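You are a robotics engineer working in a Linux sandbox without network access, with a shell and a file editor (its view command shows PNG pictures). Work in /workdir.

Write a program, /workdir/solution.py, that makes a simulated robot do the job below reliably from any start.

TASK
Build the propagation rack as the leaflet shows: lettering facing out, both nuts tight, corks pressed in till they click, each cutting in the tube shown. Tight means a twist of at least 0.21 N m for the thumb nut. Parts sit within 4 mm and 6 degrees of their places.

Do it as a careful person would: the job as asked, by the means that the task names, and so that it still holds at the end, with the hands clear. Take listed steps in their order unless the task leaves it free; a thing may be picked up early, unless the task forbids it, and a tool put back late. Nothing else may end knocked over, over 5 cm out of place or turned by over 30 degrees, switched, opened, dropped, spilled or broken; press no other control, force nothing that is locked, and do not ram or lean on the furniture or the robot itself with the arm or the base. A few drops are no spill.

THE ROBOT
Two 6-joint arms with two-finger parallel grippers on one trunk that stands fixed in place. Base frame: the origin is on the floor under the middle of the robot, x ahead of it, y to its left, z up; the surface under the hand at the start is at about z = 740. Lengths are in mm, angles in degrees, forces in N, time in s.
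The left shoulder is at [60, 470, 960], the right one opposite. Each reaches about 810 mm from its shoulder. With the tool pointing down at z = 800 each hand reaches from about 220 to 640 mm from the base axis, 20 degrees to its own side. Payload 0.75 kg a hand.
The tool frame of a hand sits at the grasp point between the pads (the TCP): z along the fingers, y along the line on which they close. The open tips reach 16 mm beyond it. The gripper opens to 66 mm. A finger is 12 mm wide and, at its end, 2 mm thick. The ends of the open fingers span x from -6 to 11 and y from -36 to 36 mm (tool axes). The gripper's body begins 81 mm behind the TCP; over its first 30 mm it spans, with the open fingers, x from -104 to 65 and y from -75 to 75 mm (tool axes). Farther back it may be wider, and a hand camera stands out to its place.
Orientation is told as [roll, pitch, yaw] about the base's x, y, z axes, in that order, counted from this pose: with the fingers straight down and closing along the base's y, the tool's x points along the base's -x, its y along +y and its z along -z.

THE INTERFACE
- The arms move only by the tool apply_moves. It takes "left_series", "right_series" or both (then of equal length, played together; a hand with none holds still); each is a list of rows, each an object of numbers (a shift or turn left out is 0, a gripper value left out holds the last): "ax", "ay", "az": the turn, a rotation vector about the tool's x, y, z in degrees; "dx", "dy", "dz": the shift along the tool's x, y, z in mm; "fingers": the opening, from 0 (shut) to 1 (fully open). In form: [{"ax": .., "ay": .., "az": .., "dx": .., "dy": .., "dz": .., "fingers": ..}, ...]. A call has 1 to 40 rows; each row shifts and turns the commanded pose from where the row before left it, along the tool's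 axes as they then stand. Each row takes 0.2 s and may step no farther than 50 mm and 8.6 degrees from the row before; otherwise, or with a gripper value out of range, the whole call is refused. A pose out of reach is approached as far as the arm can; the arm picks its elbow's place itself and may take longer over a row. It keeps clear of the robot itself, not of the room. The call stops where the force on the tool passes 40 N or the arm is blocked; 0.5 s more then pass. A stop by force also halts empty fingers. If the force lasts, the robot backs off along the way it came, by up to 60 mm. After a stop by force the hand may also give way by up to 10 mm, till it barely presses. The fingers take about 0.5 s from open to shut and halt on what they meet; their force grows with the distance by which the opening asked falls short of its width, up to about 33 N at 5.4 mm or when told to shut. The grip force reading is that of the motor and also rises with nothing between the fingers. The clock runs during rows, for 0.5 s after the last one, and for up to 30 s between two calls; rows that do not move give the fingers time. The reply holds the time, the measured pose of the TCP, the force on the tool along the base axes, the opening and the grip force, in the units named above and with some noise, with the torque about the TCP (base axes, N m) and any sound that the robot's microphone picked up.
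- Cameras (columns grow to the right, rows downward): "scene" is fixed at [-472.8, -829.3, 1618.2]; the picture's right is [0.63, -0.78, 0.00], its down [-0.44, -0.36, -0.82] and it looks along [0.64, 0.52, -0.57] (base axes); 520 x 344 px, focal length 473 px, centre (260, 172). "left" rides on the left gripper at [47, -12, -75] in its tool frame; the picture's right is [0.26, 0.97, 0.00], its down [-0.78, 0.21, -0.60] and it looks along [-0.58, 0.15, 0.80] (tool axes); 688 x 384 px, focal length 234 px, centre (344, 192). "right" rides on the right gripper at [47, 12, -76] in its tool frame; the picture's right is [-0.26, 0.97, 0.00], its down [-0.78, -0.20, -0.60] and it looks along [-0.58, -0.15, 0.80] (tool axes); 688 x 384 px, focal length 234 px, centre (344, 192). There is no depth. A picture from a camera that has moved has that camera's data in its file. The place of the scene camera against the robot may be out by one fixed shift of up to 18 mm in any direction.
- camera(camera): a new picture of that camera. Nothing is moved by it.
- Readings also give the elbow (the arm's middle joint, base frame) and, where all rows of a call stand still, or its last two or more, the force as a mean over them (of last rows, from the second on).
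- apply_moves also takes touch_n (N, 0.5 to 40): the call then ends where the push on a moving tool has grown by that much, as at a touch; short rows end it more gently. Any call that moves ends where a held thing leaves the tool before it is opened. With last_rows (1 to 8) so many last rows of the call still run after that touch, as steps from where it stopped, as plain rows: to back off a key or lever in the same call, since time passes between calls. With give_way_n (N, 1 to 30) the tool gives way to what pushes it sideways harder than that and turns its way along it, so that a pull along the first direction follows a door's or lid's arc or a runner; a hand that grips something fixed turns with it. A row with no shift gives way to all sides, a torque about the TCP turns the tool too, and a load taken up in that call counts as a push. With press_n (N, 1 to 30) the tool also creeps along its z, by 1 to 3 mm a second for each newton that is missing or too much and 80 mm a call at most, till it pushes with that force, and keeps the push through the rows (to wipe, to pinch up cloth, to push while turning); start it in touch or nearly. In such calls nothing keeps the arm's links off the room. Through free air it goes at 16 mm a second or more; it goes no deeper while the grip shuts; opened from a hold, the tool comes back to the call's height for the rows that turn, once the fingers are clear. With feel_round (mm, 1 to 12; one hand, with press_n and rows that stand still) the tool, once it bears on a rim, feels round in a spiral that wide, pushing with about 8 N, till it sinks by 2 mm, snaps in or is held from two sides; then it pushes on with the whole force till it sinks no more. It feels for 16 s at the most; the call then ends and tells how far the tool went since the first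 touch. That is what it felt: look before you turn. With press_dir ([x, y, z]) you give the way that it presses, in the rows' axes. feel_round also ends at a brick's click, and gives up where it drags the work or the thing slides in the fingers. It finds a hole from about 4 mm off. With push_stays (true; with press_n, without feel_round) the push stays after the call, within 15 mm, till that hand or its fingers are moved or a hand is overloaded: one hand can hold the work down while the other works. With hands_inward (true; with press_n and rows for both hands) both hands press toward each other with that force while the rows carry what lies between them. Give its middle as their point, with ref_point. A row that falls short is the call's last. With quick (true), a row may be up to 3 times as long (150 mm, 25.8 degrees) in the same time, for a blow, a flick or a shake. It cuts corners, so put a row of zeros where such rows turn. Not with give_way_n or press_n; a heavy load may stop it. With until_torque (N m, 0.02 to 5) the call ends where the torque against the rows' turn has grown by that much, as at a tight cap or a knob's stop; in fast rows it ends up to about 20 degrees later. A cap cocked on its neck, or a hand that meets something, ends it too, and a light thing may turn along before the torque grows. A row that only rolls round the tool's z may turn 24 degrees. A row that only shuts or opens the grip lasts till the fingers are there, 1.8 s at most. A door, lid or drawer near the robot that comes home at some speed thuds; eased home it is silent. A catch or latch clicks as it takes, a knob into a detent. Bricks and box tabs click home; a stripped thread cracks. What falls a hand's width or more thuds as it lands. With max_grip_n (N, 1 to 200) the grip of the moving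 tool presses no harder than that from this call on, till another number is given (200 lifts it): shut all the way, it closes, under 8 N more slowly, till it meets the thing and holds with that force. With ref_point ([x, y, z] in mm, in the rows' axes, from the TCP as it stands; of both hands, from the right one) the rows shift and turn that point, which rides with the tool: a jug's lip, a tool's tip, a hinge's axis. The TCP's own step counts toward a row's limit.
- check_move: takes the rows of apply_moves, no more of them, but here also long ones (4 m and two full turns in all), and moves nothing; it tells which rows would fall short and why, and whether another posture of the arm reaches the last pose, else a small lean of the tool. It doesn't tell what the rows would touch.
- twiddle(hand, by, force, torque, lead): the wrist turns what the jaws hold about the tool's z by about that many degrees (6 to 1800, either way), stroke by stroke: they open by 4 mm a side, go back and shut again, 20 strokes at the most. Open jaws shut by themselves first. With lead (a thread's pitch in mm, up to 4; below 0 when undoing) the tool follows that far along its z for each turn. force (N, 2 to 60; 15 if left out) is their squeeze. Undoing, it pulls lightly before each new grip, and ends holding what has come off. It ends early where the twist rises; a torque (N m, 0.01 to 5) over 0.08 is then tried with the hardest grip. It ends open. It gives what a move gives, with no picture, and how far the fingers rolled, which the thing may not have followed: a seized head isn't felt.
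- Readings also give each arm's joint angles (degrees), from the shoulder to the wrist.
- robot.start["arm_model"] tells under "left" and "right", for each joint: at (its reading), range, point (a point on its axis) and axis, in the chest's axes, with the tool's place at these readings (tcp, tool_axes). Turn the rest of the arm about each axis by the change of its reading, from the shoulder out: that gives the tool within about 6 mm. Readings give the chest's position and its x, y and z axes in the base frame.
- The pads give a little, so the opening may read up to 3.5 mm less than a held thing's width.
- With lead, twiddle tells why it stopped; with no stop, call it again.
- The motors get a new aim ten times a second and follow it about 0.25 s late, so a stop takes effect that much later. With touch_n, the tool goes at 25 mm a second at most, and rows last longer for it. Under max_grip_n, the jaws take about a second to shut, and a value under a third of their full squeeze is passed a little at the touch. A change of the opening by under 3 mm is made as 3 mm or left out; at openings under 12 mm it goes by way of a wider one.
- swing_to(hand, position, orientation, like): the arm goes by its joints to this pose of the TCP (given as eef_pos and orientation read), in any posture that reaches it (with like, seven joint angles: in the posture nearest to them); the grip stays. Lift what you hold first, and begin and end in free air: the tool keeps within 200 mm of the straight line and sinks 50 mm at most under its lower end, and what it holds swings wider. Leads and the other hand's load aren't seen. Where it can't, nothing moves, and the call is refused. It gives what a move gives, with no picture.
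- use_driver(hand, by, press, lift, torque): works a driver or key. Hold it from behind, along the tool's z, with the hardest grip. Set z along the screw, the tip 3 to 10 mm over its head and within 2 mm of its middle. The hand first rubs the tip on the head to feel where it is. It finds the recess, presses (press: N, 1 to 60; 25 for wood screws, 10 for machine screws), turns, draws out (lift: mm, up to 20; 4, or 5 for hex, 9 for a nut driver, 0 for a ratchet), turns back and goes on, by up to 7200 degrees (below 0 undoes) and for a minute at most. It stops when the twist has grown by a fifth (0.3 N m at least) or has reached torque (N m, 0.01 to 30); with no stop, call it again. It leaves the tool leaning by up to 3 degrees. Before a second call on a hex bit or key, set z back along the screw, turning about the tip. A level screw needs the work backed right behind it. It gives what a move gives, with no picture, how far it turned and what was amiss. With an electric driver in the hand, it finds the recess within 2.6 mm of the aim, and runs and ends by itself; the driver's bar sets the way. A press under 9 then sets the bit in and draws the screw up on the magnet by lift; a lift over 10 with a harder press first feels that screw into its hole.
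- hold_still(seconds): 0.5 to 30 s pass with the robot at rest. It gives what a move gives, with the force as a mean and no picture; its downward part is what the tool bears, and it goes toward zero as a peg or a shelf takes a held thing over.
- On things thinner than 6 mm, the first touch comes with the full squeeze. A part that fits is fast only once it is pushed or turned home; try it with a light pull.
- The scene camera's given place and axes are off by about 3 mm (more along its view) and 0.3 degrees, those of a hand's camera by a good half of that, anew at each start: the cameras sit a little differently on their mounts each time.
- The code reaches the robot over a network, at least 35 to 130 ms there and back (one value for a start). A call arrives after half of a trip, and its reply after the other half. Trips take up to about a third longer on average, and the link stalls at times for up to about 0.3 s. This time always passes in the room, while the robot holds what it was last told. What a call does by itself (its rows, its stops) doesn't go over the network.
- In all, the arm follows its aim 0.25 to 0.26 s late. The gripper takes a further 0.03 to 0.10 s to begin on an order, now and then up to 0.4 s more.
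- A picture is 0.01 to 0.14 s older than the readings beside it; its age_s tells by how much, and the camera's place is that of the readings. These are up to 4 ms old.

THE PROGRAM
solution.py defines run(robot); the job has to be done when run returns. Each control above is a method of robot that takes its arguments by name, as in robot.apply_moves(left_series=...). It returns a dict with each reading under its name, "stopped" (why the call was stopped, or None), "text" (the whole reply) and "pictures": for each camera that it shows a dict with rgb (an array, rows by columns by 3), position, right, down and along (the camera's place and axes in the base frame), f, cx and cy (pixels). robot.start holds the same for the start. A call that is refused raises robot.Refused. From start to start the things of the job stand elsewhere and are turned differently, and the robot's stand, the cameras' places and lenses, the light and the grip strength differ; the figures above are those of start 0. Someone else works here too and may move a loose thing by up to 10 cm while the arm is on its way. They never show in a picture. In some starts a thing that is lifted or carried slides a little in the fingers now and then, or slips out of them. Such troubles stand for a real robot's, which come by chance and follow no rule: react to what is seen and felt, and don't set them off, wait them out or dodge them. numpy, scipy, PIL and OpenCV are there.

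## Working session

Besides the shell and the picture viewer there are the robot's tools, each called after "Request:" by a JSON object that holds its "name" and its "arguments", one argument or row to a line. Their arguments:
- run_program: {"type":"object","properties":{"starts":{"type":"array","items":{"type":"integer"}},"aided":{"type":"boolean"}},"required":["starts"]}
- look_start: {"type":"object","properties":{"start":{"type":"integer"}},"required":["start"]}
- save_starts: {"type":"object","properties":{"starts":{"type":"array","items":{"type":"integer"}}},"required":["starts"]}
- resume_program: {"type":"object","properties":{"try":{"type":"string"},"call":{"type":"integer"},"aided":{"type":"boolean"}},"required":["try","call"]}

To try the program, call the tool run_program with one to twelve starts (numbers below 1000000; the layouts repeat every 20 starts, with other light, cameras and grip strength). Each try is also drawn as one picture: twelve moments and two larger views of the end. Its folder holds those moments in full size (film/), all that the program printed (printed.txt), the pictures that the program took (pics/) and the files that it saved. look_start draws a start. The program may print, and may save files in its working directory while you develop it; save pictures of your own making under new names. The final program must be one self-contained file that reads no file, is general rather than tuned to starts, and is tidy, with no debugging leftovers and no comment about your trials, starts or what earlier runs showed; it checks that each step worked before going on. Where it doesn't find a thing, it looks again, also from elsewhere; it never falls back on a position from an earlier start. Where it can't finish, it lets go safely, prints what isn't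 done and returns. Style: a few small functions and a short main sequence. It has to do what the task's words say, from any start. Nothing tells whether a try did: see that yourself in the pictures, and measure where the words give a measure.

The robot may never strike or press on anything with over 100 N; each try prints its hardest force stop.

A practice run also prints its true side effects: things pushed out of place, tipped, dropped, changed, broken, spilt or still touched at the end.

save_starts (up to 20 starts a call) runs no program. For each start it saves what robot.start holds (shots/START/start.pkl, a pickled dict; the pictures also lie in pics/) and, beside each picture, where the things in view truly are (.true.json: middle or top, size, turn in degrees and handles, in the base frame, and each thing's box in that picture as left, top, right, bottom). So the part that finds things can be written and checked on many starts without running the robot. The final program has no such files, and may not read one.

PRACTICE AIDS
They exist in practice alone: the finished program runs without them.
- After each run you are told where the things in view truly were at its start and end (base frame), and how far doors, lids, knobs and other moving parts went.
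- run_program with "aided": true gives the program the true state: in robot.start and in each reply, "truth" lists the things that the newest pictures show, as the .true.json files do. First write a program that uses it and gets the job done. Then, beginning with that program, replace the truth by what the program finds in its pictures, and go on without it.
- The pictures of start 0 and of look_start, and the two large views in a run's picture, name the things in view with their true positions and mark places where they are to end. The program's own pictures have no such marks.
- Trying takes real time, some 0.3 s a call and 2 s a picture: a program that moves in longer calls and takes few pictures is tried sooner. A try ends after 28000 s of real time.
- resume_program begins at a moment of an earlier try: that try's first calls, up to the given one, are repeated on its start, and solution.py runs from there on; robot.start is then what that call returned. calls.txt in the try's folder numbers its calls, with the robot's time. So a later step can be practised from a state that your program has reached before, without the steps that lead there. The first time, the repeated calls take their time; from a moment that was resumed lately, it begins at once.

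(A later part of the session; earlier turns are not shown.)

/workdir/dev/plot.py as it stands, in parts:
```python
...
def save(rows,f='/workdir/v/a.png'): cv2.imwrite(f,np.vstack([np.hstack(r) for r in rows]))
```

Request:
{"name": "run_program", "arguments": {
  "starts": [1200,1201,1202,1203,1205,1206,1207,1208,1209,1211,1213,1218]
}}

```text
start 1200: the program ran to its end; ended at 3498 s after 1794 calls; force stops 0; side effects: none; picture: runs/058_start1200/film.png
truly, at the start (base frame, mm): rack base middle [401.0, -90.0, 753.0], turned -86.0 degrees; rack rail middle [258.0, -56.0, 746.0], turned -96.0 degrees; name plate middle [285.0, 255.0, 770.0], turned -90.0 degrees; rack upright middle [445.0, 305.0, 798.0], turned -90.0 degrees; rack upright middle [445.0, 205.0, 798.0], turned -90.0 degrees; rooting tube middle [305.0, -326.0, 804.0], turned -90.0 degrees; green cutting middle [426.0, -437.0, 845.0], turned -90.0 degrees; rooting tube middle [306.0, -382.0, 804.0], turned -90.0 degrees; pink cutting middle [425.0, -325.0, 845.0], turned -90.0 degrees; rooting tube middle [306.0, -438.0, 804.0], turned -90.0 degrees; white cutting middle [426.0, -493.0, 845.0], turned -90.0 degrees; rooting tube middle [306.0, -494.0, 804.0], turned -90.0 degrees; purple cutting middle [425.0, -381.0, 845.0], turned -90.0 degrees; thumb nut middle [388.0, 263.0, 757.0], turned -89.0 degrees; thumb nut middle [268.0, 181.0, 757.0], turned -69.0 degrees; bored cork middle [335.0, 336.0, 760.0], turned -90.0 degrees
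truly, at the end (base frame, mm): rack base middle [402.0, -90.0, 753.0], turned -86.0 degrees; rack rail middle [414.0, -90.0, 833.0], turned -86.0 degrees; name plate middle [366.0, -93.0, 772.0], turned -86.0 degrees; rack upright middle [405.0, 55.0, 800.0], turned -88.0 degrees; rack upright middle [423.0, -234.0, 800.0], turned -87.0 degrees; rooting tube middle [408.0, 1.0, 806.0], turned 44.0 degrees; green cutting middle [446.0, 1.0, 853.0], turned -89.0 degrees; rooting tube middle [413.0, -59.0, 806.0], turned 64.0 degrees; pink cutting middle [449.0, -57.0, 851.0], turned -86.0 degrees; rooting tube middle [417.0, -119.0, 806.0], turned -57.0 degrees; white cutting middle [454.0, -120.0, 851.0], turned -90.0 degrees; rooting tube middle [421.0, -179.0, 806.0], turned -16.0 degrees; purple cutting middle [458.0, -177.0, 851.0], turned -86.0 degrees; thumb nut middle [405.0, 55.0, 847.0], turned 128.0 degrees; bored cork middle [409.0, 1.0, 862.0], turned 32.0 degrees; bored cork middle [413.0, -59.0, 862.0], turned 53.0 degrees
Setback with the cork: the cork is not where it was.
Setback with the cork: the cork does not go down.
Setback with the cork: the cork does not go down.

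start 1201: the program ran to its end; ended at 3121 s after 1716 calls; force stops 0; side effects: none; picture: runs/058_start1201/film.png
truly, at the start (base frame, mm): rack base middle [444.0, -90.0, 753.0], turned -90.0 degrees; rack rail middle [320.0, -103.0, 746.0], turned -91.0 degrees; name plate middle [335.0, 255.0, 770.0], turned -90.0 degrees; rack upright middle [495.0, 305.0, 798.0], turned -90.0 degrees; rack upright middle [495.0, 205.0, 798.0], turned -90.0 degrees; rooting tube middle [370.0, -316.0, 804.0], turned -90.0 degrees; green cutting middle [351.0, -282.0, 786.0], turned 156.0 degrees; rooting tube middle [370.0, -372.0, 804.0], turned -90.0 degrees; pink cutting middle [490.0, -316.0, 845.0], turned -90.0 degrees; rooting tube middle [370.0, -428.0, 804.0], turned -90.0 degrees; white cutting middle [490.0, -484.0, 845.0], turned -90.0 degrees; rooting tube middle [370.0, -484.0, 804.0], turned -90.0 degrees; purple cutting middle [490.0, -372.0, 845.0], turned -90.0 degrees; thumb nut middle [438.0, 300.0, 757.0], turned -90.0 degrees; thumb nut middle [438.0, 210.0, 757.0], turned -90.0 degrees; bored cork middle [385.0, 336.0, 760.0], turned -90.0 degrees
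truly, at the end (base frame, mm): rack base middle [445.0, -90.0, 753.0], turned -90.0 degrees; rack rail middle [457.0, -90.0, 833.0], turned -89.0 degrees; name plate middle [408.0, -90.0, 772.0], turned -90.0 degrees; rack upright middle [456.0, 55.0, 800.0], turned -90.0 degrees; rack upright middle [458.0, -234.0, 800.0], turned -90.0 degrees; rooting tube middle [457.0, 0.0, 806.0], turned 28.0 degrees; green cutting middle [495.0, 1.0, 853.0], turned -88.0 degrees; rooting tube middle [458.0, -60.0, 806.0], turned 46.0 degrees; pink cutting middle [495.0, -56.0, 853.0], turned -85.0 degrees; rooting tube middle [458.0, -120.0, 806.0], turned 45.0 degrees; white cutting middle [495.0, -120.0, 853.0], turned -92.0 degrees; purple cutting middle [496.0, -180.0, 853.0], turned -91.0 degrees; thumb nut middle [456.0, 55.0, 847.0], turned -16.0 degrees; thumb nut middle [458.0, -234.0, 847.0], turned 74.0 degrees; bored cork middle [458.0, 0.0, 862.0], turned -10.0 degrees; bored cork middle [458.0, -60.0, 862.0], turned -21.0 degrees

start 1202: the program ran to its end; ended at 3422 s after 1821 calls; force stops 0; side effects: none; picture: runs/058_start1202/film.png
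truly, at the start (base frame, mm): rack base middle [522.0, 26.0, 753.0], turned -111.0 degrees; rack rail middle [355.0, 28.0, 746.0], turned -85.0 degrees; name plate middle [385.0, 355.0, 770.0], turned -90.0 degrees; rack upright middle [545.0, 405.0, 798.0], turned -90.0 degrees; rack upright middle [545.0, 305.0, 798.0], turned -90.0 degrees; rooting tube middle [420.0, -216.0, 804.0], turned -90.0 degrees; green cutting middle [540.0, -328.0, 845.0], turned -90.0 degrees; rooting tube middle [420.0, -272.0, 804.0], turned -90.0 degrees; pink cutting middle [540.0, -216.0, 845.0], turned -90.0 degrees; rooting tube middle [420.0, -328.0, 804.0], turned -90.0 degrees; white cutting middle [540.0, -384.0, 845.0], turned -90.0 degrees; purple cutting middle [269.0, -284.0, 742.0], turned 27.0 degrees; thumb nut middle [488.0, 400.0, 757.0], turned -90.0 degrees; thumb nut middle [488.0, 310.0, 757.0], turned -90.0 degrees; bored cork middle [435.0, 436.0, 760.0], turned -90.0 degrees; bored cork middle [435.0, 382.0, 760.0], turned -90.0 degrees
truly, at the end (base frame, mm): rack base middle [523.0, 26.0, 753.0], turned -112.0 degrees; rack rail middle [533.0, 22.0, 833.0], turned -111.0 degrees; name plate middle [489.0, 40.0, 772.0], turned -112.0 degrees; rack upright middle [587.0, 157.0, 800.0], turned -112.0 degrees; rack upright middle [481.0, -113.0, 800.0], turned -114.0 degrees; rooting tube middle [567.0, 106.0, 806.0], turned -74.0 degrees; green cutting middle [601.0, 93.0, 851.0], turned -110.0 degrees; rooting tube middle [545.0, 50.0, 806.0], turned 20.0 degrees; pink cutting middle [579.0, 37.0, 851.0], turned -110.0 degrees; white cutting middle [559.0, -18.0, 851.0], turned -109.0 degrees; purple cutting middle [535.0, -78.0, 851.0], turned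 -116.0 degrees; thumb nut middle [587.0, 157.0, 847.0], turned 87.0 degrees; thumb nut middle [481.0, -113.0, 847.0], turned 146.0 degrees; bored cork middle [567.0, 106.0, 862.0], turned -22.0 degrees; bored cork middle [545.0, 50.0, 862.0], turned -21.0 degrees; fittings board middle [470.0, 355.0, 752.0], turned -90.0 degrees
Setback with the tube: something is in the way of the tube.
Setback with the tube: the right arm finds no clear way.
Setback with the tube: the right arm finds no clear way.
Setback with the tube: the right arm finds no clear way.
Setback with the tube: the right arm finds no clear way.
Setback with the tube: the right arm finds no clear way.
Setback with the purple cutting: the purple cutting misses its hole.
Setback with the green cutting: the stalk of the green cutting does not show.

start 1203: the program ran to its end; ended at 3144 s after 1627 calls; force stops 0; side effects: none; picture: runs/058_start1203/film.png
truly, at the start (base frame, mm): rack base middle [458.0, -40.0, 753.0], turned -84.0 degrees; rack rail middle [320.0, -35.0, 746.0], turned -94.0 degrees; name plate middle [335.0, 305.0, 770.0], turned -90.0 degrees; rack upright middle [589.0, 387.0, 748.0], turned -5.0 degrees; rack upright middle [495.0, 255.0, 798.0], turned -90.0 degrees; rooting tube middle [330.0, -279.0, 804.0], turned -86.0 degrees; green cutting middle [458.0, -381.0, 845.0], turned -85.0 degrees; rooting tube middle [334.0, -335.0, 804.0], turned -86.0 degrees; pink cutting middle [449.0, -270.0, 845.0], turned -85.0 degrees; rooting tube middle [339.0, -391.0, 804.0], turned -86.0 degrees; white cutting middle [462.0, -437.0, 845.0], turned -85.0 degrees; rooting tube middle [343.0, -446.0, 804.0], turned -86.0 degrees; purple cutting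 middle [453.0, -325.0, 845.0], turned -85.0 degrees; thumb nut middle [438.0, 350.0, 757.0], turned -90.0 degrees; thumb nut middle [438.0, 260.0, 757.0], turned -90.0 degrees; bored cork middle [385.0, 386.0, 760.0], turned -90.0 degrees
truly, at the end (base frame, mm): rack base middle [458.0, -40.0, 753.0], turned -84.0 degrees; rack rail middle [470.0, -39.0, 833.0], turned -84.0 degrees; name plate middle [423.0, -44.0, 772.0], turned -84.0 degrees; rack upright middle [455.0, 106.0, 800.0], turned 95.0 degrees; rooting tube middle [461.0, 50.0, 806.0], turned 15.0 degrees; green cutting middle [497.0, 53.0, 851.0], turned -86.0 degrees; rooting tube middle [468.0, -9.0, 806.0], turned 19.0 degrees; pink cutting middle [504.0, -8.0, 851.0], turned -87.0 degrees; rooting tube middle [474.0, -69.0, 806.0], turned 51.0 degrees; white cutting middle [511.0, -66.0, 853.0], turned -86.0 degrees; rooting tube middle [480.0, -128.0, 806.0], turned -132.0 degrees; purple cutting middle [517.0, -125.0, 853.0], turned -86.0 degrees; thumb nut middle [455.0, 106.0, 847.0], turned -83.0 degrees; thumb nut middle [486.0, -182.0, 847.0], turned 5.0 degrees; bored cork middle [461.0, 50.0, 862.0], turned 19.0 degrees; bored cork middle [468.0, -9.0, 862.0], turned 53.0 degrees

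start 1205: the program ran to its end; ended at 3087 s after 1592 calls; force stops 0; side effects: none; picture: runs/058_start1205/film.png
truly, at the start (base frame, mm): rack base middle [423.0, -73.0, 753.0], turned -84.0 degrees; rack rail middle [259.0, -100.0, 746.0], turned -86.0 degrees; name plate middle [285.0, 255.0, 770.0], turned -90.0 degrees; rack upright middle [445.0, 305.0, 798.0], turned -90.0 degrees; rack upright middle [445.0, 205.0, 798.0], turned -90.0 degrees; rooting tube middle [315.0, -318.0, 804.0], turned -89.0 degrees; green cutting middle [437.0, -426.0, 845.0], turned -89.0 degrees; rooting tube middle [316.0, -374.0, 804.0], turned -89.0 degrees; pink cutting middle [434.0, -314.0, 845.0], turned -89.0 degrees; rooting tube middle [318.0, -430.0, 804.0], turned -89.0 degrees; white cutting middle [439.0, -482.0, 845.0], turned -89.0 degrees; rooting tube middle [319.0, -486.0, 804.0], turned -89.0 degrees; purple cutting middle [436.0, -370.0, 845.0], turned -89.0 degrees; thumb nut middle [388.0, 300.0, 757.0], turned -90.0 degrees; thumb nut middle [384.0, 376.0, 750.0], turned 176.0 degrees; bored cork middle [335.0, 336.0, 760.0], turned -90.0 degrees
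truly, at the end (base frame, mm): rack base middle [423.0, -73.0, 753.0], turned -84.0 degrees; rack rail middle [435.0, -72.0, 833.0], turned -84.0 degrees; name plate middle [388.0, -77.0, 772.0], turned -84.0 degrees; rack upright middle [420.0, 73.0, 800.0], turned -85.0 degrees; rack upright middle [450.0, -216.0, 800.0], turned 94.0 degrees; rooting tube middle [426.0, 18.0, 806.0], turned 17.0 degrees; green cutting middle [464.0, 21.0, 853.0], turned -85.0 degrees; rooting tube middle [433.0, -42.0, 806.0], turned 49.0 degrees; pink cutting middle [471.0, -40.0, 853.0], turned -87.0 degrees; rooting tube middle [439.0, -101.0, 806.0], turned -40.0 degrees; white cutting middle [475.0, -97.0, 851.0], turned -84.0 degrees; rooting tube middle [445.0, -161.0, 806.0], turned -8.0 degrees; purple cutting middle [482.0, -157.0, 851.0], turned -82.0 degrees; thumb nut middle [450.0, -216.0, 847.0], turned 83.0 degrees; thumb nut middle [420.0, 73.0, 847.0], turned 26.0 degrees; bored cork middle [428.0, 18.0, 862.0], turned 97.0 degrees
Setback with the cork: the cork is not where it was.
Turning the white cutting back by 5 degrees.
Turning the purple cutting back by 6 degrees.

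start 1206: the program ran to its end; ended at 3192 s after 1697 calls; force stops 0; side effects: none; picture: runs/058_start1206/film.png
truly, at the start (base frame, mm): rack base middle [441.0, -41.0, 753.0], turned -82.0 degrees; rack rail middle [321.0, -46.0, 746.0], turned -90.0 degrees; name plate middle [335.0, 305.0, 770.0], turned -90.0 degrees; rack upright middle [495.0, 355.0, 798.0], turned -90.0 degrees; rack upright middle [495.0, 255.0, 798.0], turned -90.0 degrees; rooting tube middle [354.0, -277.0, 804.0], turned -87.0 degrees; green cutting middle [478.0, -383.0, 845.0], turned -87.0 degrees; rooting tube middle [356.0, -333.0, 804.0], turned -87.0 degrees; pink cutting middle [473.0, -271.0, 845.0], turned -87.0 degrees; rooting tube middle [359.0, -389.0, 804.0], turned -87.0 degrees; white cutting middle [484.0, -497.0, 759.0], turned 119.0 degrees; rooting tube middle [361.0, -445.0, 804.0], turned -87.0 degrees; purple cutting middle [476.0, -327.0, 845.0], turned -87.0 degrees; thumb nut middle [438.0, 260.0, 757.0], turned -90.0 degrees; bored cork middle [385.0, 386.0, 760.0], turned -90.0 degrees; bored cork middle [385.0, 332.0, 760.0], turned -90.0 degrees
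truly, at the end (base frame, mm): rack base middle [442.0, -41.0, 753.0], turned -82.0 degrees; rack rail middle [454.0, -39.0, 833.0], turned -82.0 degrees; name plate middle [406.0, -46.0, 772.0], turned -82.0 degrees; rack upright middle [474.0, -182.0, 800.0], turned -84.0 degrees; rooting tube middle [442.0, 50.0, 806.0], turned 20.0 degrees; green cutting middle [480.0, 56.0, 853.0], turned -81.0 degrees; rooting tube middle [450.0, -9.0, 806.0], turned 28.0 degrees; pink cutting middle [488.0, -6.0, 850.0], turned -85.0 degrees; rooting tube middle [459.0, -68.0, 806.0], turned 38.0 degrees; white cutting middle [495.0, -63.0, 851.0], turned -82.0 degrees; rooting tube middle [467.0, -128.0, 806.0], turned -126.0 degrees; purple cutting middle [504.0, -123.0, 851.0], turned -82.0 degrees; thumb nut middle [433.0, 104.0, 847.0], turned -89.0 degrees; thumb nut middle [474.0, -182.0, 847.0], turned -10.0 degrees; bored cork middle [443.0, 50.0, 862.0], turned 9.0 degrees; bored cork middle [452.0, -9.0, 862.0], turned -70.0 degrees
Setback with the cork: the cork is not where it was.
Setback with the green cutting: something is in the way of the green cutting.
Turning the pink cutting back by 5 degrees.

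start 1207: the program ran to its end; ended at 3015 s after 1548 calls; force stops 0; side effects: none; picture: runs/058_start1207/film.png
truly, at the start (base frame, mm): rack base middle [397.0, -58.0, 753.0], turned -93.0 degrees; rack rail middle [271.0, -88.0, 746.0], turned -85.0 degrees; name plate middle [285.0, 255.0, 770.0], turned -90.0 degrees; rack upright middle [445.0, 305.0, 798.0], turned -90.0 degrees; rack upright middle [445.0, 205.0, 798.0], turned -90.0 degrees; rooting tube middle [279.0, -320.0, 804.0], turned -88.0 degrees; green cutting middle [403.0, -427.0, 845.0], turned -88.0 degrees; rooting tube middle [281.0, -376.0, 804.0], turned -88.0 degrees; pink cutting middle [399.0, -316.0, 845.0], turned -88.0 degrees; rooting tube middle [283.0, -432.0, 804.0], turned -88.0 degrees; white cutting middle [405.0, -483.0, 845.0], turned -88.0 degrees; rooting tube middle [285.0, -488.0, 804.0], turned -88.0 degrees; purple cutting middle [401.0, -372.0, 845.0], turned -88.0 degrees; thumb nut middle [380.0, 262.0, 757.0], turned 93.0 degrees; thumb nut middle [393.0, 182.0, 757.0], turned -102.0 degrees; bored cork middle [335.0, 336.0, 760.0], turned -90.0 degrees
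truly, at the end (base frame, mm): rack base middle [397.0, -58.0, 753.0], turned -93.0 degrees; rack rail middle [409.0, -60.0, 833.0], turned -93.0 degrees; name plate middle [361.0, -57.0, 772.0], turned -93.0 degrees; rack upright middle [416.0, 86.0, 800.0], turned -94.0 degrees; rack upright middle [402.0, -203.0, 800.0], turned 86.0 degrees; rooting tube middle [414.0, 30.0, 806.0], turned 82.0 degrees; green cutting middle [451.0, 28.0, 853.0], turned -94.0 degrees; rooting tube middle [411.0, -29.0, 806.0], turned 58.0 degrees; pink cutting middle [449.0, -32.0, 854.0], turned -95.0 degrees; rooting tube middle [409.0, -89.0, 806.0], turned 147.0 degrees; white cutting middle [446.0, -93.0, 853.0], turned -95.0 degrees; rooting tube middle [406.0, -149.0, 806.0], turned -16.0 degrees; purple cutting middle [443.0, -151.0, 850.0], turned -94.0 degrees; thumb nut middle [416.0, 86.0, 847.0], turned 123.0 degrees; thumb nut middle [402.0, -203.0, 847.0], turned -97.0 degrees; bored cork middle [414.0, 30.0, 862.0], turned 9.0 degrees
Setback with the thumb nut: the thumb nut is not where it was.

start 1208: the program ran to its end; ended at 3364 s after 1761 calls; force stops 0; side effects: none; picture: runs/058_start1208/film.png
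truly, at the start (base frame, mm): rack base middle [401.0, -56.0, 753.0], turned -93.0 degrees; rack rail middle [260.0, -56.0, 746.0], turned -87.0 degrees; name plate middle [285.0, 255.0, 770.0], turned -90.0 degrees; rack upright middle [445.0, 305.0, 798.0], turned -90.0 degrees; rack upright middle [445.0, 205.0, 798.0], turned -90.0 degrees; rooting tube middle [280.0, -332.0, 804.0], turned -81.0 degrees; green cutting middle [415.0, -424.0, 845.0], turned -81.0 degrees; rooting tube middle [288.0, -387.0, 804.0], turned -81.0 degrees; pink cutting middle [425.0, -269.0, 742.0], turned 100.0 degrees; rooting tube middle [297.0, -443.0, 804.0], turned -81.0 degrees; white cutting middle [463.0, -540.0, 759.0], turned 156.0 degrees; rooting tube middle [305.0, -498.0, 804.0], turned -81.0 degrees; purple cutting middle [490.0, -403.0, 763.0], turned -73.0 degrees; thumb nut middle [388.0, 300.0, 757.0], turned -90.0 degrees; thumb nut middle [388.0, 210.0, 757.0], turned -90.0 degrees; bored cork middle [335.0, 336.0, 760.0], turned -90.0 degrees
truly, at the end (base frame, mm): rack base middle [401.0, -56.0, 753.0], turned -93.0 degrees; rack rail middle [413.0, -57.0, 833.0], turned -93.0 degrees; name plate middle [366.0, -55.0, 772.0], turned -93.0 degrees; rack upright middle [422.0, 88.0, 800.0], turned -95.0 degrees; rack upright middle [405.0, -201.0, 800.0], turned 86.0 degrees; rooting tube middle [420.0, 33.0, 806.0], turned 118.0 degrees; green cutting middle [456.0, 30.0, 851.0], turned -96.0 degrees; rooting tube middle [416.0, -26.0, 806.0], turned 56.0 degrees; pink cutting middle [453.0, -26.0, 851.0], turned -91.0 degrees; rooting tube middle [412.0, -86.0, 806.0], turned -45.0 degrees; white cutting middle [449.0, -86.0, 851.0], turned -90.0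 degrees; rooting tube middle [408.0, -146.0, 806.0], turned 30.0 degrees; purple cutting middle [446.0, -146.0, 850.0], turned -92.0 degrees; thumb nut middle [422.0, 88.0, 847.0], turned 117.0 degrees; thumb nut middle [405.0, -201.0, 847.0], turned -100.0 degrees; bored cork middle [420.0, 33.0, 862.0], turned 18.0 degrees
Setback with the cork: the cork is not where it was.
Turning the pink cutting back by 6 degrees.
Turning the white cutting back by 12 degrees.
Turning the purple cutting back by 8 degrees.

start 1209: the program ran to its end; ended at 3267 s after 1687 calls; force stops 0; side effects: none; picture: runs/058_start1209/film.png
truly, at the start (base frame, mm): rack base middle [477.0, -24.0, 753.0], turned -97.0 degrees; rack rail middle [351.0, 4.0, 746.0], turned 90.0 degrees; name plate middle [335.0, 305.0, 770.0], turned -90.0 degrees; rack upright middle [593.0, 393.0, 766.0], turned 92.0 degrees; rack upright middle [495.0, 255.0, 798.0], turned -90.0 degrees; rooting tube middle [370.0, -266.0, 804.0], turned -90.0 degrees; green cutting middle [301.0, -288.0, 759.0], turned 144.0 degrees; rooting tube middle [370.0, -322.0, 804.0], turned -90.0 degrees; pink cutting middle [490.0, -266.0, 845.0], turned -90.0 degrees; rooting tube middle [370.0, -378.0, 804.0], turned -90.0 degrees; white cutting middle [490.0, -434.0, 845.0], turned -90.0 degrees; rooting tube middle [370.0, -434.0, 804.0], turned -90.0 degrees; purple cutting middle [490.0, -322.0, 845.0], turned -90.0 degrees; thumb nut middle [438.0, 350.0, 757.0], turned -90.0 degrees; thumb nut middle [438.0, 260.0, 757.0], turned -90.0 degrees; bored cork middle [385.0, 386.0, 760.0], turned -90.0 degrees
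truly, at the end (base frame, mm): rack base middle [477.0, -24.0, 753.0], turned -97.0 degrees; rack rail middle [489.0, -27.0, 833.0], turned 83.0 degrees; name plate middle [441.0, -19.0, 772.0], turned -97.0 degrees; rack upright middle [507.0, 118.0, 800.0], turned -99.0 degrees; rack upright middle [471.0, -169.0, 800.0], turned -99.0 degrees; rooting tube middle [501.0, 63.0, 806.0], turned -8.0 degrees; green cutting middle [537.0, 59.0, 851.0], turned -98.0 degrees; rooting tube middle [494.0, 3.0, 806.0], turned 22.0 degrees; pink cutting middle [530.0, -3.0, 851.0], turned -100.0 degrees; rooting tube middle [486.0, -56.0, 806.0], turned 35.0 degrees; white cutting middle [523.0, -63.0, 851.0], turned -101.0 degrees; rooting tube middle [479.0, -115.0, 806.0], turned -125.0 degrees; purple cutting middle [516.0, -121.0, 851.0], turned -99.0 degrees; thumb nut middle [507.0, 118.0, 847.0], turned 84.0 degrees; thumb nut middle [471.0, -169.0, 847.0], turned 126.0 degrees; bored cork middle [501.0, 63.0, 862.0], turned 142.0 degrees
Setback with the upright: the upright is not where it was.
Setback with the cork: the cork is not where it was.

start 1211: the program ran to its end; ended at 3640 s after 1902 calls; force stops 0; side effects: none; picture: runs/058_start1211/film.png
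truly, at the start (base frame, mm): rack base middle [521.0, -65.0, 753.0], turned 92.0 degrees; rack rail middle [369.0, -79.0, 746.0], turned -94.0 degrees; name plate middle [385.0, 255.0, 770.0], turned -90.0 degrees; rack upright middle [545.0, 305.0, 798.0], turned -90.0 degrees; rack upright middle [545.0, 205.0, 798.0], turned -90.0 degrees; rooting tube middle [411.0, -328.0, 804.0], turned -91.0 degrees; green cutting middle [357.0, -367.0, 765.0], turned -35.0 degrees; pink cutting middle [530.0, -330.0, 845.0], turned -91.0 degrees; white cutting middle [528.0, -498.0, 845.0], turned -91.0 degrees; rooting tube middle [409.0, -496.0, 804.0], turned -91.0 degrees; purple cutting middle [530.0, -386.0, 845.0], turned -91.0 degrees; thumb nut middle [482.0, 267.0, 757.0], turned 91.0 degrees; thumb nut middle [488.0, 210.0, 757.0], turned -90.0 degrees; bored cork middle [435.0, 336.0, 760.0], turned -90.0 degrees; bored cork middle [435.0, 282.0, 760.0], turned -90.0 degrees; bored cork middle [435.0, 228.0, 760.0], turned -90.0 degrees
truly, at the end (base frame, mm): rack base middle [521.0, -65.0, 753.0], turned 92.0 degrees; rack rail middle [509.0, -65.0, 833.0], turned -88.0 degrees; name plate middle [558.0, -64.0, 772.0], turned 91.0 degrees; rack upright middle [505.0, 79.0, 800.0], turned -90.0 degrees; rack upright middle [514.0, -210.0, 800.0], turned -89.0 degrees; rooting tube middle [505.0, 25.0, 806.0], turned 49.0 degrees; green cutting middle [474.0, -157.0, 850.0], turned 93.0 degrees; rooting tube middle [507.0, -35.0, 806.0], turned 18.0 degrees; pink cutting middle [472.0, -96.0, 850.0], turned 91.0 degrees; rooting tube middle [509.0, -95.0, 806.0], turned 63.0 degrees; white cutting middle [469.0, -35.0, 850.0], turned 89.0 degrees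; rooting tube middle [511.0, -155.0, 806.0], turned -133.0 degrees; purple cutting middle [468.0, 24.0, 850.0], turned 91.0 degrees; thumb nut middle [505.0, 79.0, 847.0], turned 45.0 degrees; thumb nut middle [514.0, -210.0, 847.0], turned 168.0 degrees; bored cork middle [504.0, 25.0, 862.0], turned 155.0 degrees
Setback with the pink cutting: this grip does not bring the pink cutting to its place.
Turning the purple cutting back by 6 degrees.
Turning the pink cutting back by 8 degrees.

start 1213: the program ran to its end; ended at 3092 s after 1602 calls; force stops 0; side effects: none; picture: runs/058_start1213/film.png
truly, at the start (base frame, mm): rack base middle [417.0, -83.0, 753.0], turned -86.0 degrees; rack rail middle [256.0, -104.0, 746.0], turned -90.0 degrees; name plate middle [279.0, 262.0, 770.0], turned -93.0 degrees; rack upright middle [530.0, 276.0, 748.0], turned -14.0 degrees; rack upright middle [437.0, 204.0, 798.0], turned -93.0 degrees; rooting tube middle [320.0, -316.0, 804.0], turned -90.0 degrees; green cutting middle [440.0, -428.0, 845.0], turned -90.0 degrees; rooting tube middle [320.0, -372.0, 804.0], turned -90.0 degrees; pink cutting middle [440.0, -316.0, 845.0], turned -90.0 degrees; rooting tube middle [320.0, -428.0, 804.0], turned -90.0 degrees; white cutting middle [434.0, -545.0, 759.0], turned 120.0 degrees; rooting tube middle [320.0, -484.0, 804.0], turned -90.0 degrees; purple cutting middle [440.0, -372.0, 845.0], turned -90.0 degrees; thumb nut middle [384.0, 302.0, 757.0], turned -93.0 degrees; thumb nut middle [393.0, 351.0, 757.0], turned -96.0 degrees; bored cork middle [333.0, 340.0, 760.0], turned -93.0 degrees
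truly, at the end (base frame, mm): rack base middle [417.0, -83.0, 753.0], turned -86.0 degrees; rack rail middle [430.0, -83.0, 833.0], turned -86.0 degrees; name plate middle [382.0, -86.0, 772.0], turned -86.0 degrees; rack upright middle [420.0, 62.0, 800.0], turned 93.0 degrees; rack upright middle [440.0, -227.0, 800.0], turned 92.0 degrees; rooting tube middle [425.0, 7.0, 806.0], turned 35.0 degrees; green cutting middle [461.0, 7.0, 851.0], turned -90.0 degrees; rooting tube middle [428.0, -53.0, 806.0], turned 49.0 degrees; pink cutting middle [466.0, -50.0, 853.0], turned -87.0 degrees; rooting tube middle [432.0, -112.0, 806.0], turned -71.0 degrees; white cutting middle [469.0, -113.0, 851.0], turned -90.0 degrees; rooting tube middle [436.0, -172.0, 806.0], turned -10.0 degrees; purple cutting middle [473.0, -171.0, 851.0], turned -87.0 degrees; thumb nut middle [440.0, -227.0, 847.0], turned -76.0 degrees; thumb nut middle [420.0, 62.0, 847.0], turned -33.0 degrees; bored cork middle [425.0, 7.0, 862.0], turned 19.0 degrees

start 1218: the program ran to its end; ended at 3827 s after 1953 calls; force stops 0; side effects: none; picture: runs/058_start1218/film.png
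truly, at the start (base frame, mm): rack base middle [450.0, -29.0, 753.0], turned -83.0 degrees; rack rail middle [319.0, -29.0, 746.0], turned -92.0 degrees; name plate middle [335.0, 305.0, 770.0], turned -90.0 degrees; rack upright middle [576.0, 345.0, 766.0], turned -154.0 degrees; rack upright middle [495.0, 255.0, 798.0], turned -90.0 degrees; rooting tube middle [363.0, -269.0, 804.0], turned -96.0 degrees; green cutting middle [471.0, -392.0, 845.0], turned -96.0 degrees; rooting tube middle [358.0, -325.0, 804.0], turned -96.0 degrees; pink cutting middle [482.0, -281.0, 845.0], turned -96.0 degrees; rooting tube middle [352.0, -380.0, 804.0], turned -96.0 degrees; white cutting middle [466.0, -448.0, 845.0], turned -96.0 degrees; rooting tube middle [347.0, -436.0, 804.0], turned -96.0 degrees; purple cutting middle [477.0, -336.0, 845.0], turned -96.0 degrees; thumb nut middle [438.0, 350.0, 757.0], turned -90.0 degrees; thumb nut middle [443.0, 240.0, 757.0], turned -97.0 degrees; bored cork middle [385.0, 386.0, 760.0], turned -90.0 degrees
truly, at the end (base frame, mm): rack base middle [451.0, -29.0, 753.0], turned -83.0 degrees; rack rail middle [462.0, -28.0, 833.0], turned -83.0 degrees; name plate middle [415.0, -34.0, 772.0], turned -84.0 degrees; rack upright middle [445.0, 117.0, 800.0], turned 95.0 degrees; rack upright middle [480.0, -172.0, 800.0], turned 95.0 degrees; rooting tube middle [452.0, 62.0, 806.0], turned 17.0 degrees; green cutting middle [488.0, 64.0, 851.0], turned -86.0 degrees; rooting tube middle [459.0, 2.0, 806.0], turned 17.0 degrees; pink cutting middle [495.0, 7.0, 851.0], turned -82.0 degrees; rooting tube middle [466.0, -57.0, 806.0], turned 37.0 degrees; white cutting middle [503.0, -55.0, 851.0], turned -87.0 degrees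; rooting tube middle [473.0, -116.0, 806.0], turned -144.0 degrees; purple cutting middle [510.0, -112.0, 851.0], turned -83.0 degrees; thumb nut middle [445.0, 117.0, 847.0], turned -110.0 degrees; thumb nut middle [480.0, -172.0, 847.0], turned -163.0 degrees; bored cork middle [452.0, 62.0, 862.0], turned 6.0 degrees
Setback with the rail: the rail is not where it was.
Setback with the thumb nut: the thumb nut is not where it was.
Setback with the tube: the right arm was stopped: stopped in row 10 (right hand): the held thing left the tool; the commanded pose is now the measured one.
Setback with the cork: the cork is not where it was.
Setback with the cork: the cork is not where it was.
Setback with the cork: the cork is not where it was.
Setback with the cork: the cork is not where it was.
Setback with the cork: the cork is not where it was.
Setback with the cork: the cork is not where it was.
Setback with the cork: the cork is not where it was.
Setback with the cork: the cork is not where it was.
Setback with the cork: the cork is not where it was.
Setback with the cork: the cork is not where it was.
Setback with the white cutting: the white cutting misses its hole.
Turning the purple cutting back by 6 degrees.
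```

```bash
cd /workdir && cmp solution.py keep/final_058.py && echo same && wc -l solution.py && ls runs | tail -15 && ls runs/058_start1218 && cat runs/058_start1218/printed.txt | head -60
```

```text
same
2292 solution.py
055_start1002
056_start1002
057_start1002
058_start1200
058_start1201
058_start1202
058_start1203
058_start1205
058_start1206
058_start1207
058_start1208
058_start1209
058_start1211
058_start1213
058_start1218
calls.txt
film
film.png
pics
printed.txt
solution.py
Setback with the rail: the rail is not where it was.
Setback with the thumb nut: the thumb nut is not where it was.
Setback with the tube: the right arm was stopped: stopped in row 10 (right hand): the held thing left the tool; the commanded pose is now the measured one.
Setback with the cork: the cork is not where it was.
Setback with the cork: the cork is not where it was.
Setback with the cork: the cork is not where it was.
Setback with the cork: the cork is not where it was.
Setback with the cork: the cork is not where it was.
Setback with the cork: the cork is not where it was.
Setback with the cork: the cork is not where it was.
Setback with the cork: the cork is not where it was.
Setback with the cork: the cork is not where it was.
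Setback with the cork: the cork is not where it was.
Setback with the white cutting: the white cutting misses its hole.
Turning the purple cutting back by 6 degrees.
```

View /workdir/runs/058_start1218/film.png

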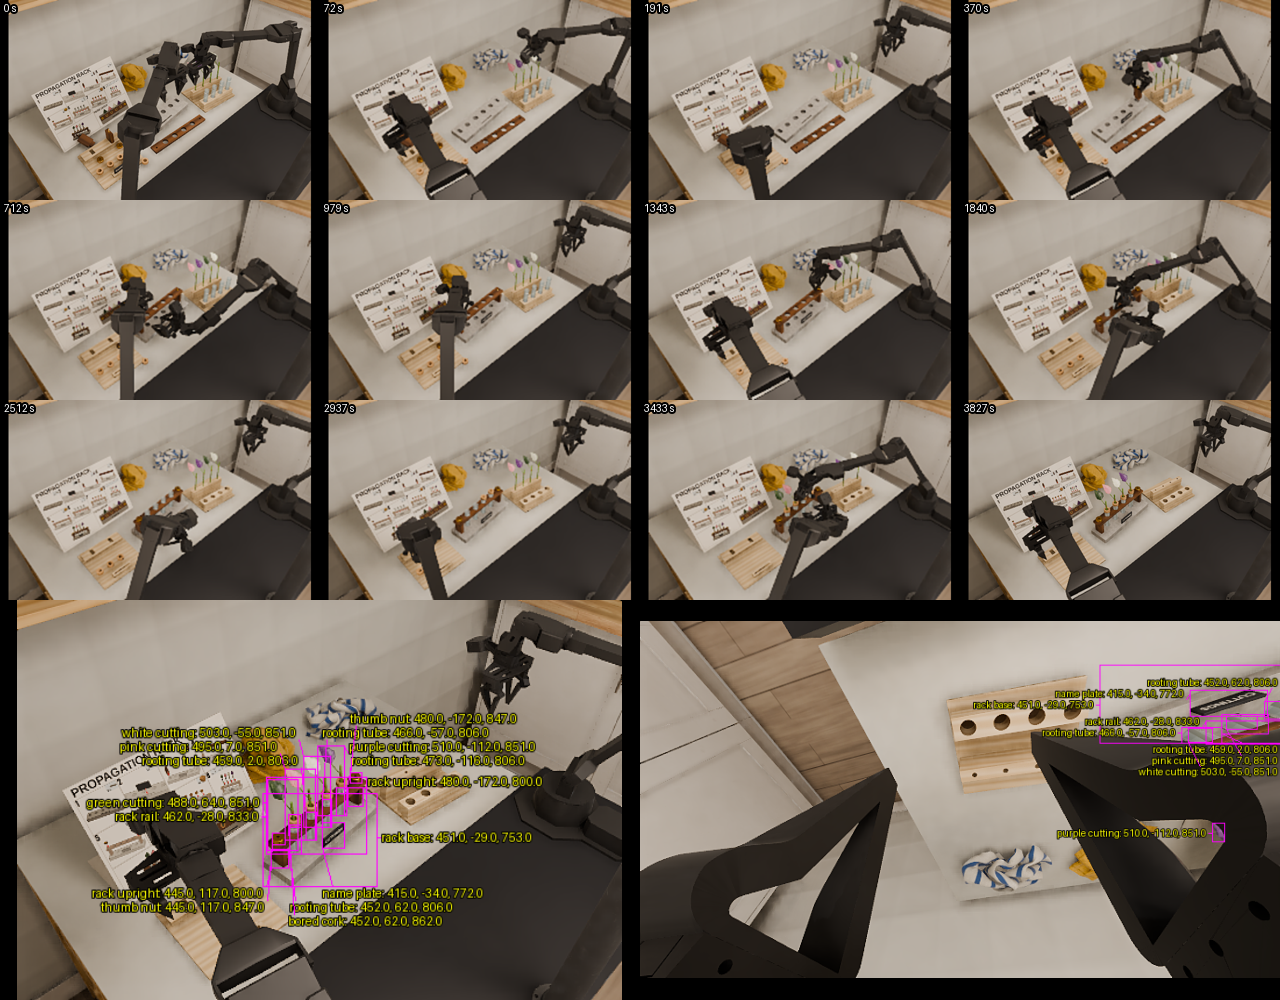

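```bash
cd /workdir && ls runs/058_start1218/pics | grep png | tail -30; ls runs/058_start1218/film; for d in runs/058_*; do echo "== $d"; sort $d/printed.txt | uniq -c | cut -c1-170; done
```

```text
702_right.png
707_right.png
725_right.png
742_right.png
760_right.png
778_right.png
811_right.png
845_right.png
867_right.png
872_right.png
884_right.png
887_left.png
890_left.png
903_right.png
905_left.png
925_left.png
927_right.png
932_right.png
936_right.png
950_right.png
953_right.png
956_right.png
959_right.png
963_right.png
967_right.png
979_right.png
982_left.png
985_left.png
997_right.png
999_left.png
00_0s.png
01_72s.png
02_191s.png
03_370s.png
04_712s.png
05_979s.png
06_1343s.png
07_1840s.png
08_2512s.png
09_2937s.png
10_3433s.png
11_3827s.png
== runs/058_start1200
      2 Setback with the cork: the cork does not go down.
      1 Setback with the cork: the cork is not where it was.
== runs/058_start1201
== runs/058_start1202
      1 Setback with the green cutting: the stalk of the green cutting does not show.
      1 Setback with the purple cutting: the purple cutting misses its hole.
      1 Setback with the tube: something is in the way of the tube.
      5 Setback with the tube: the right arm finds no clear way.
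== runs/058_start1203
== runs/058_start1205
      1 Setback with the cork: the cork is not where it was.
      1 Turning the purple cutting back by 6 degrees.
      1 Turning the white cutting back by 5 degrees.
== runs/058_start1206
      1 Setback with the cork: the cork is not where it was.
      1 Setback with the green cutting: something is in the way of the green cutting.
      1 Turning the pink cutting back by 5 degrees.
== runs/058_start1207
      1 Setback with the thumb nut: the thumb nut is not where it was.
== runs/058_start1208
      1 Setback with the cork: the cork is not where it was.
      1 Turning the pink cutting back by 6 degrees.
      1 Turning the purple cutting back by 8 degrees.
      1 Turning the white cutting back by 12 degrees.
== runs/058_start1209
      1 Setback with the cork: the cork is not where it was.
      1 Setback with the upright: the upright is not where it was.
== runs/058_start1211
      1 Setback with the pink cutting: this grip does not bring the pink cutting to its place.
      1 Turning the pink cutting back by 8 degrees.
      1 Turning the purple cutting back by 6 degrees.
== runs/058_start1213
== runs/058_start1218
     10 Setback with the cork: the cork is not where it was.
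      1 Setback with the rail: the rail is not where it was.
      1 Setback with the thumb nut: the thumb nut is not where it was.
      1 Setback with the tube: the right arm was stopped: stopped in row 10 (right hand): the held thing left the tool; the commanded pose is now the measured one.
      1 Setback with the white cutting: the white cutting misses its hole.
      1 Turning the purple cutting back by 6 degrees.
```

```bash
cd /workdir && python3 - <<'E'
import glob,os,re
from PIL import Image
fs=sorted(glob.glob('runs/058_start1218/pics/*.png'),key=lambda f:int(re.match(r'(\d+)',os.path.basename(f)).group(1)))
print(len(fs)); print([os.path.basename(f) for f in fs[-16:]])
last=[f for f in fs if 'scene' not in f][-6:]
W=Image.new('RGB',(688*2,384*3))
for i,f in enumerate(last):
    W.paste(Image.open(f).convert('RGB'),((i%2)*688,(i//2)*384))
W.save('/tmp/last1218.png')
E
```

```text
289
['1927_right.png', '1931_right.png', '1946_right.png', '1949_left.png', '1952_left.png', '1963_right.png', '1965_left.png', '1983_left.png', '1985_right.png', '1988_left.png', '1991_left.png', '1995_right.png', '1998_right.png', '2002_right.png', '2006_right.png', '2030_right.png']
```

View /tmp/last1218.png

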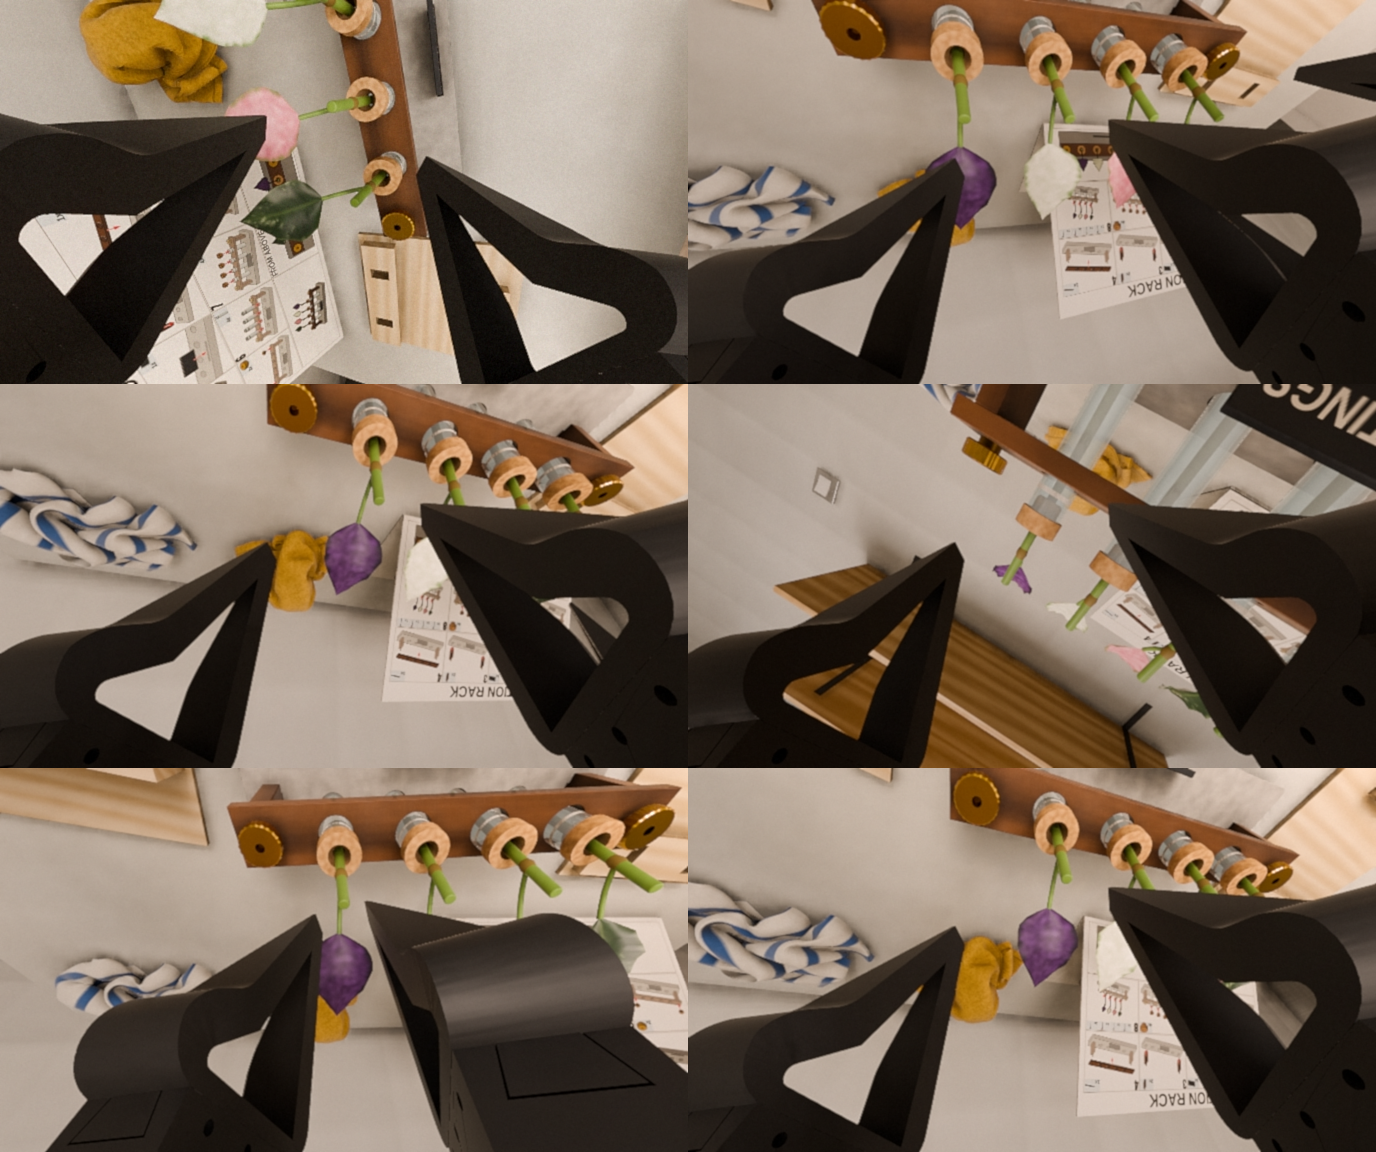

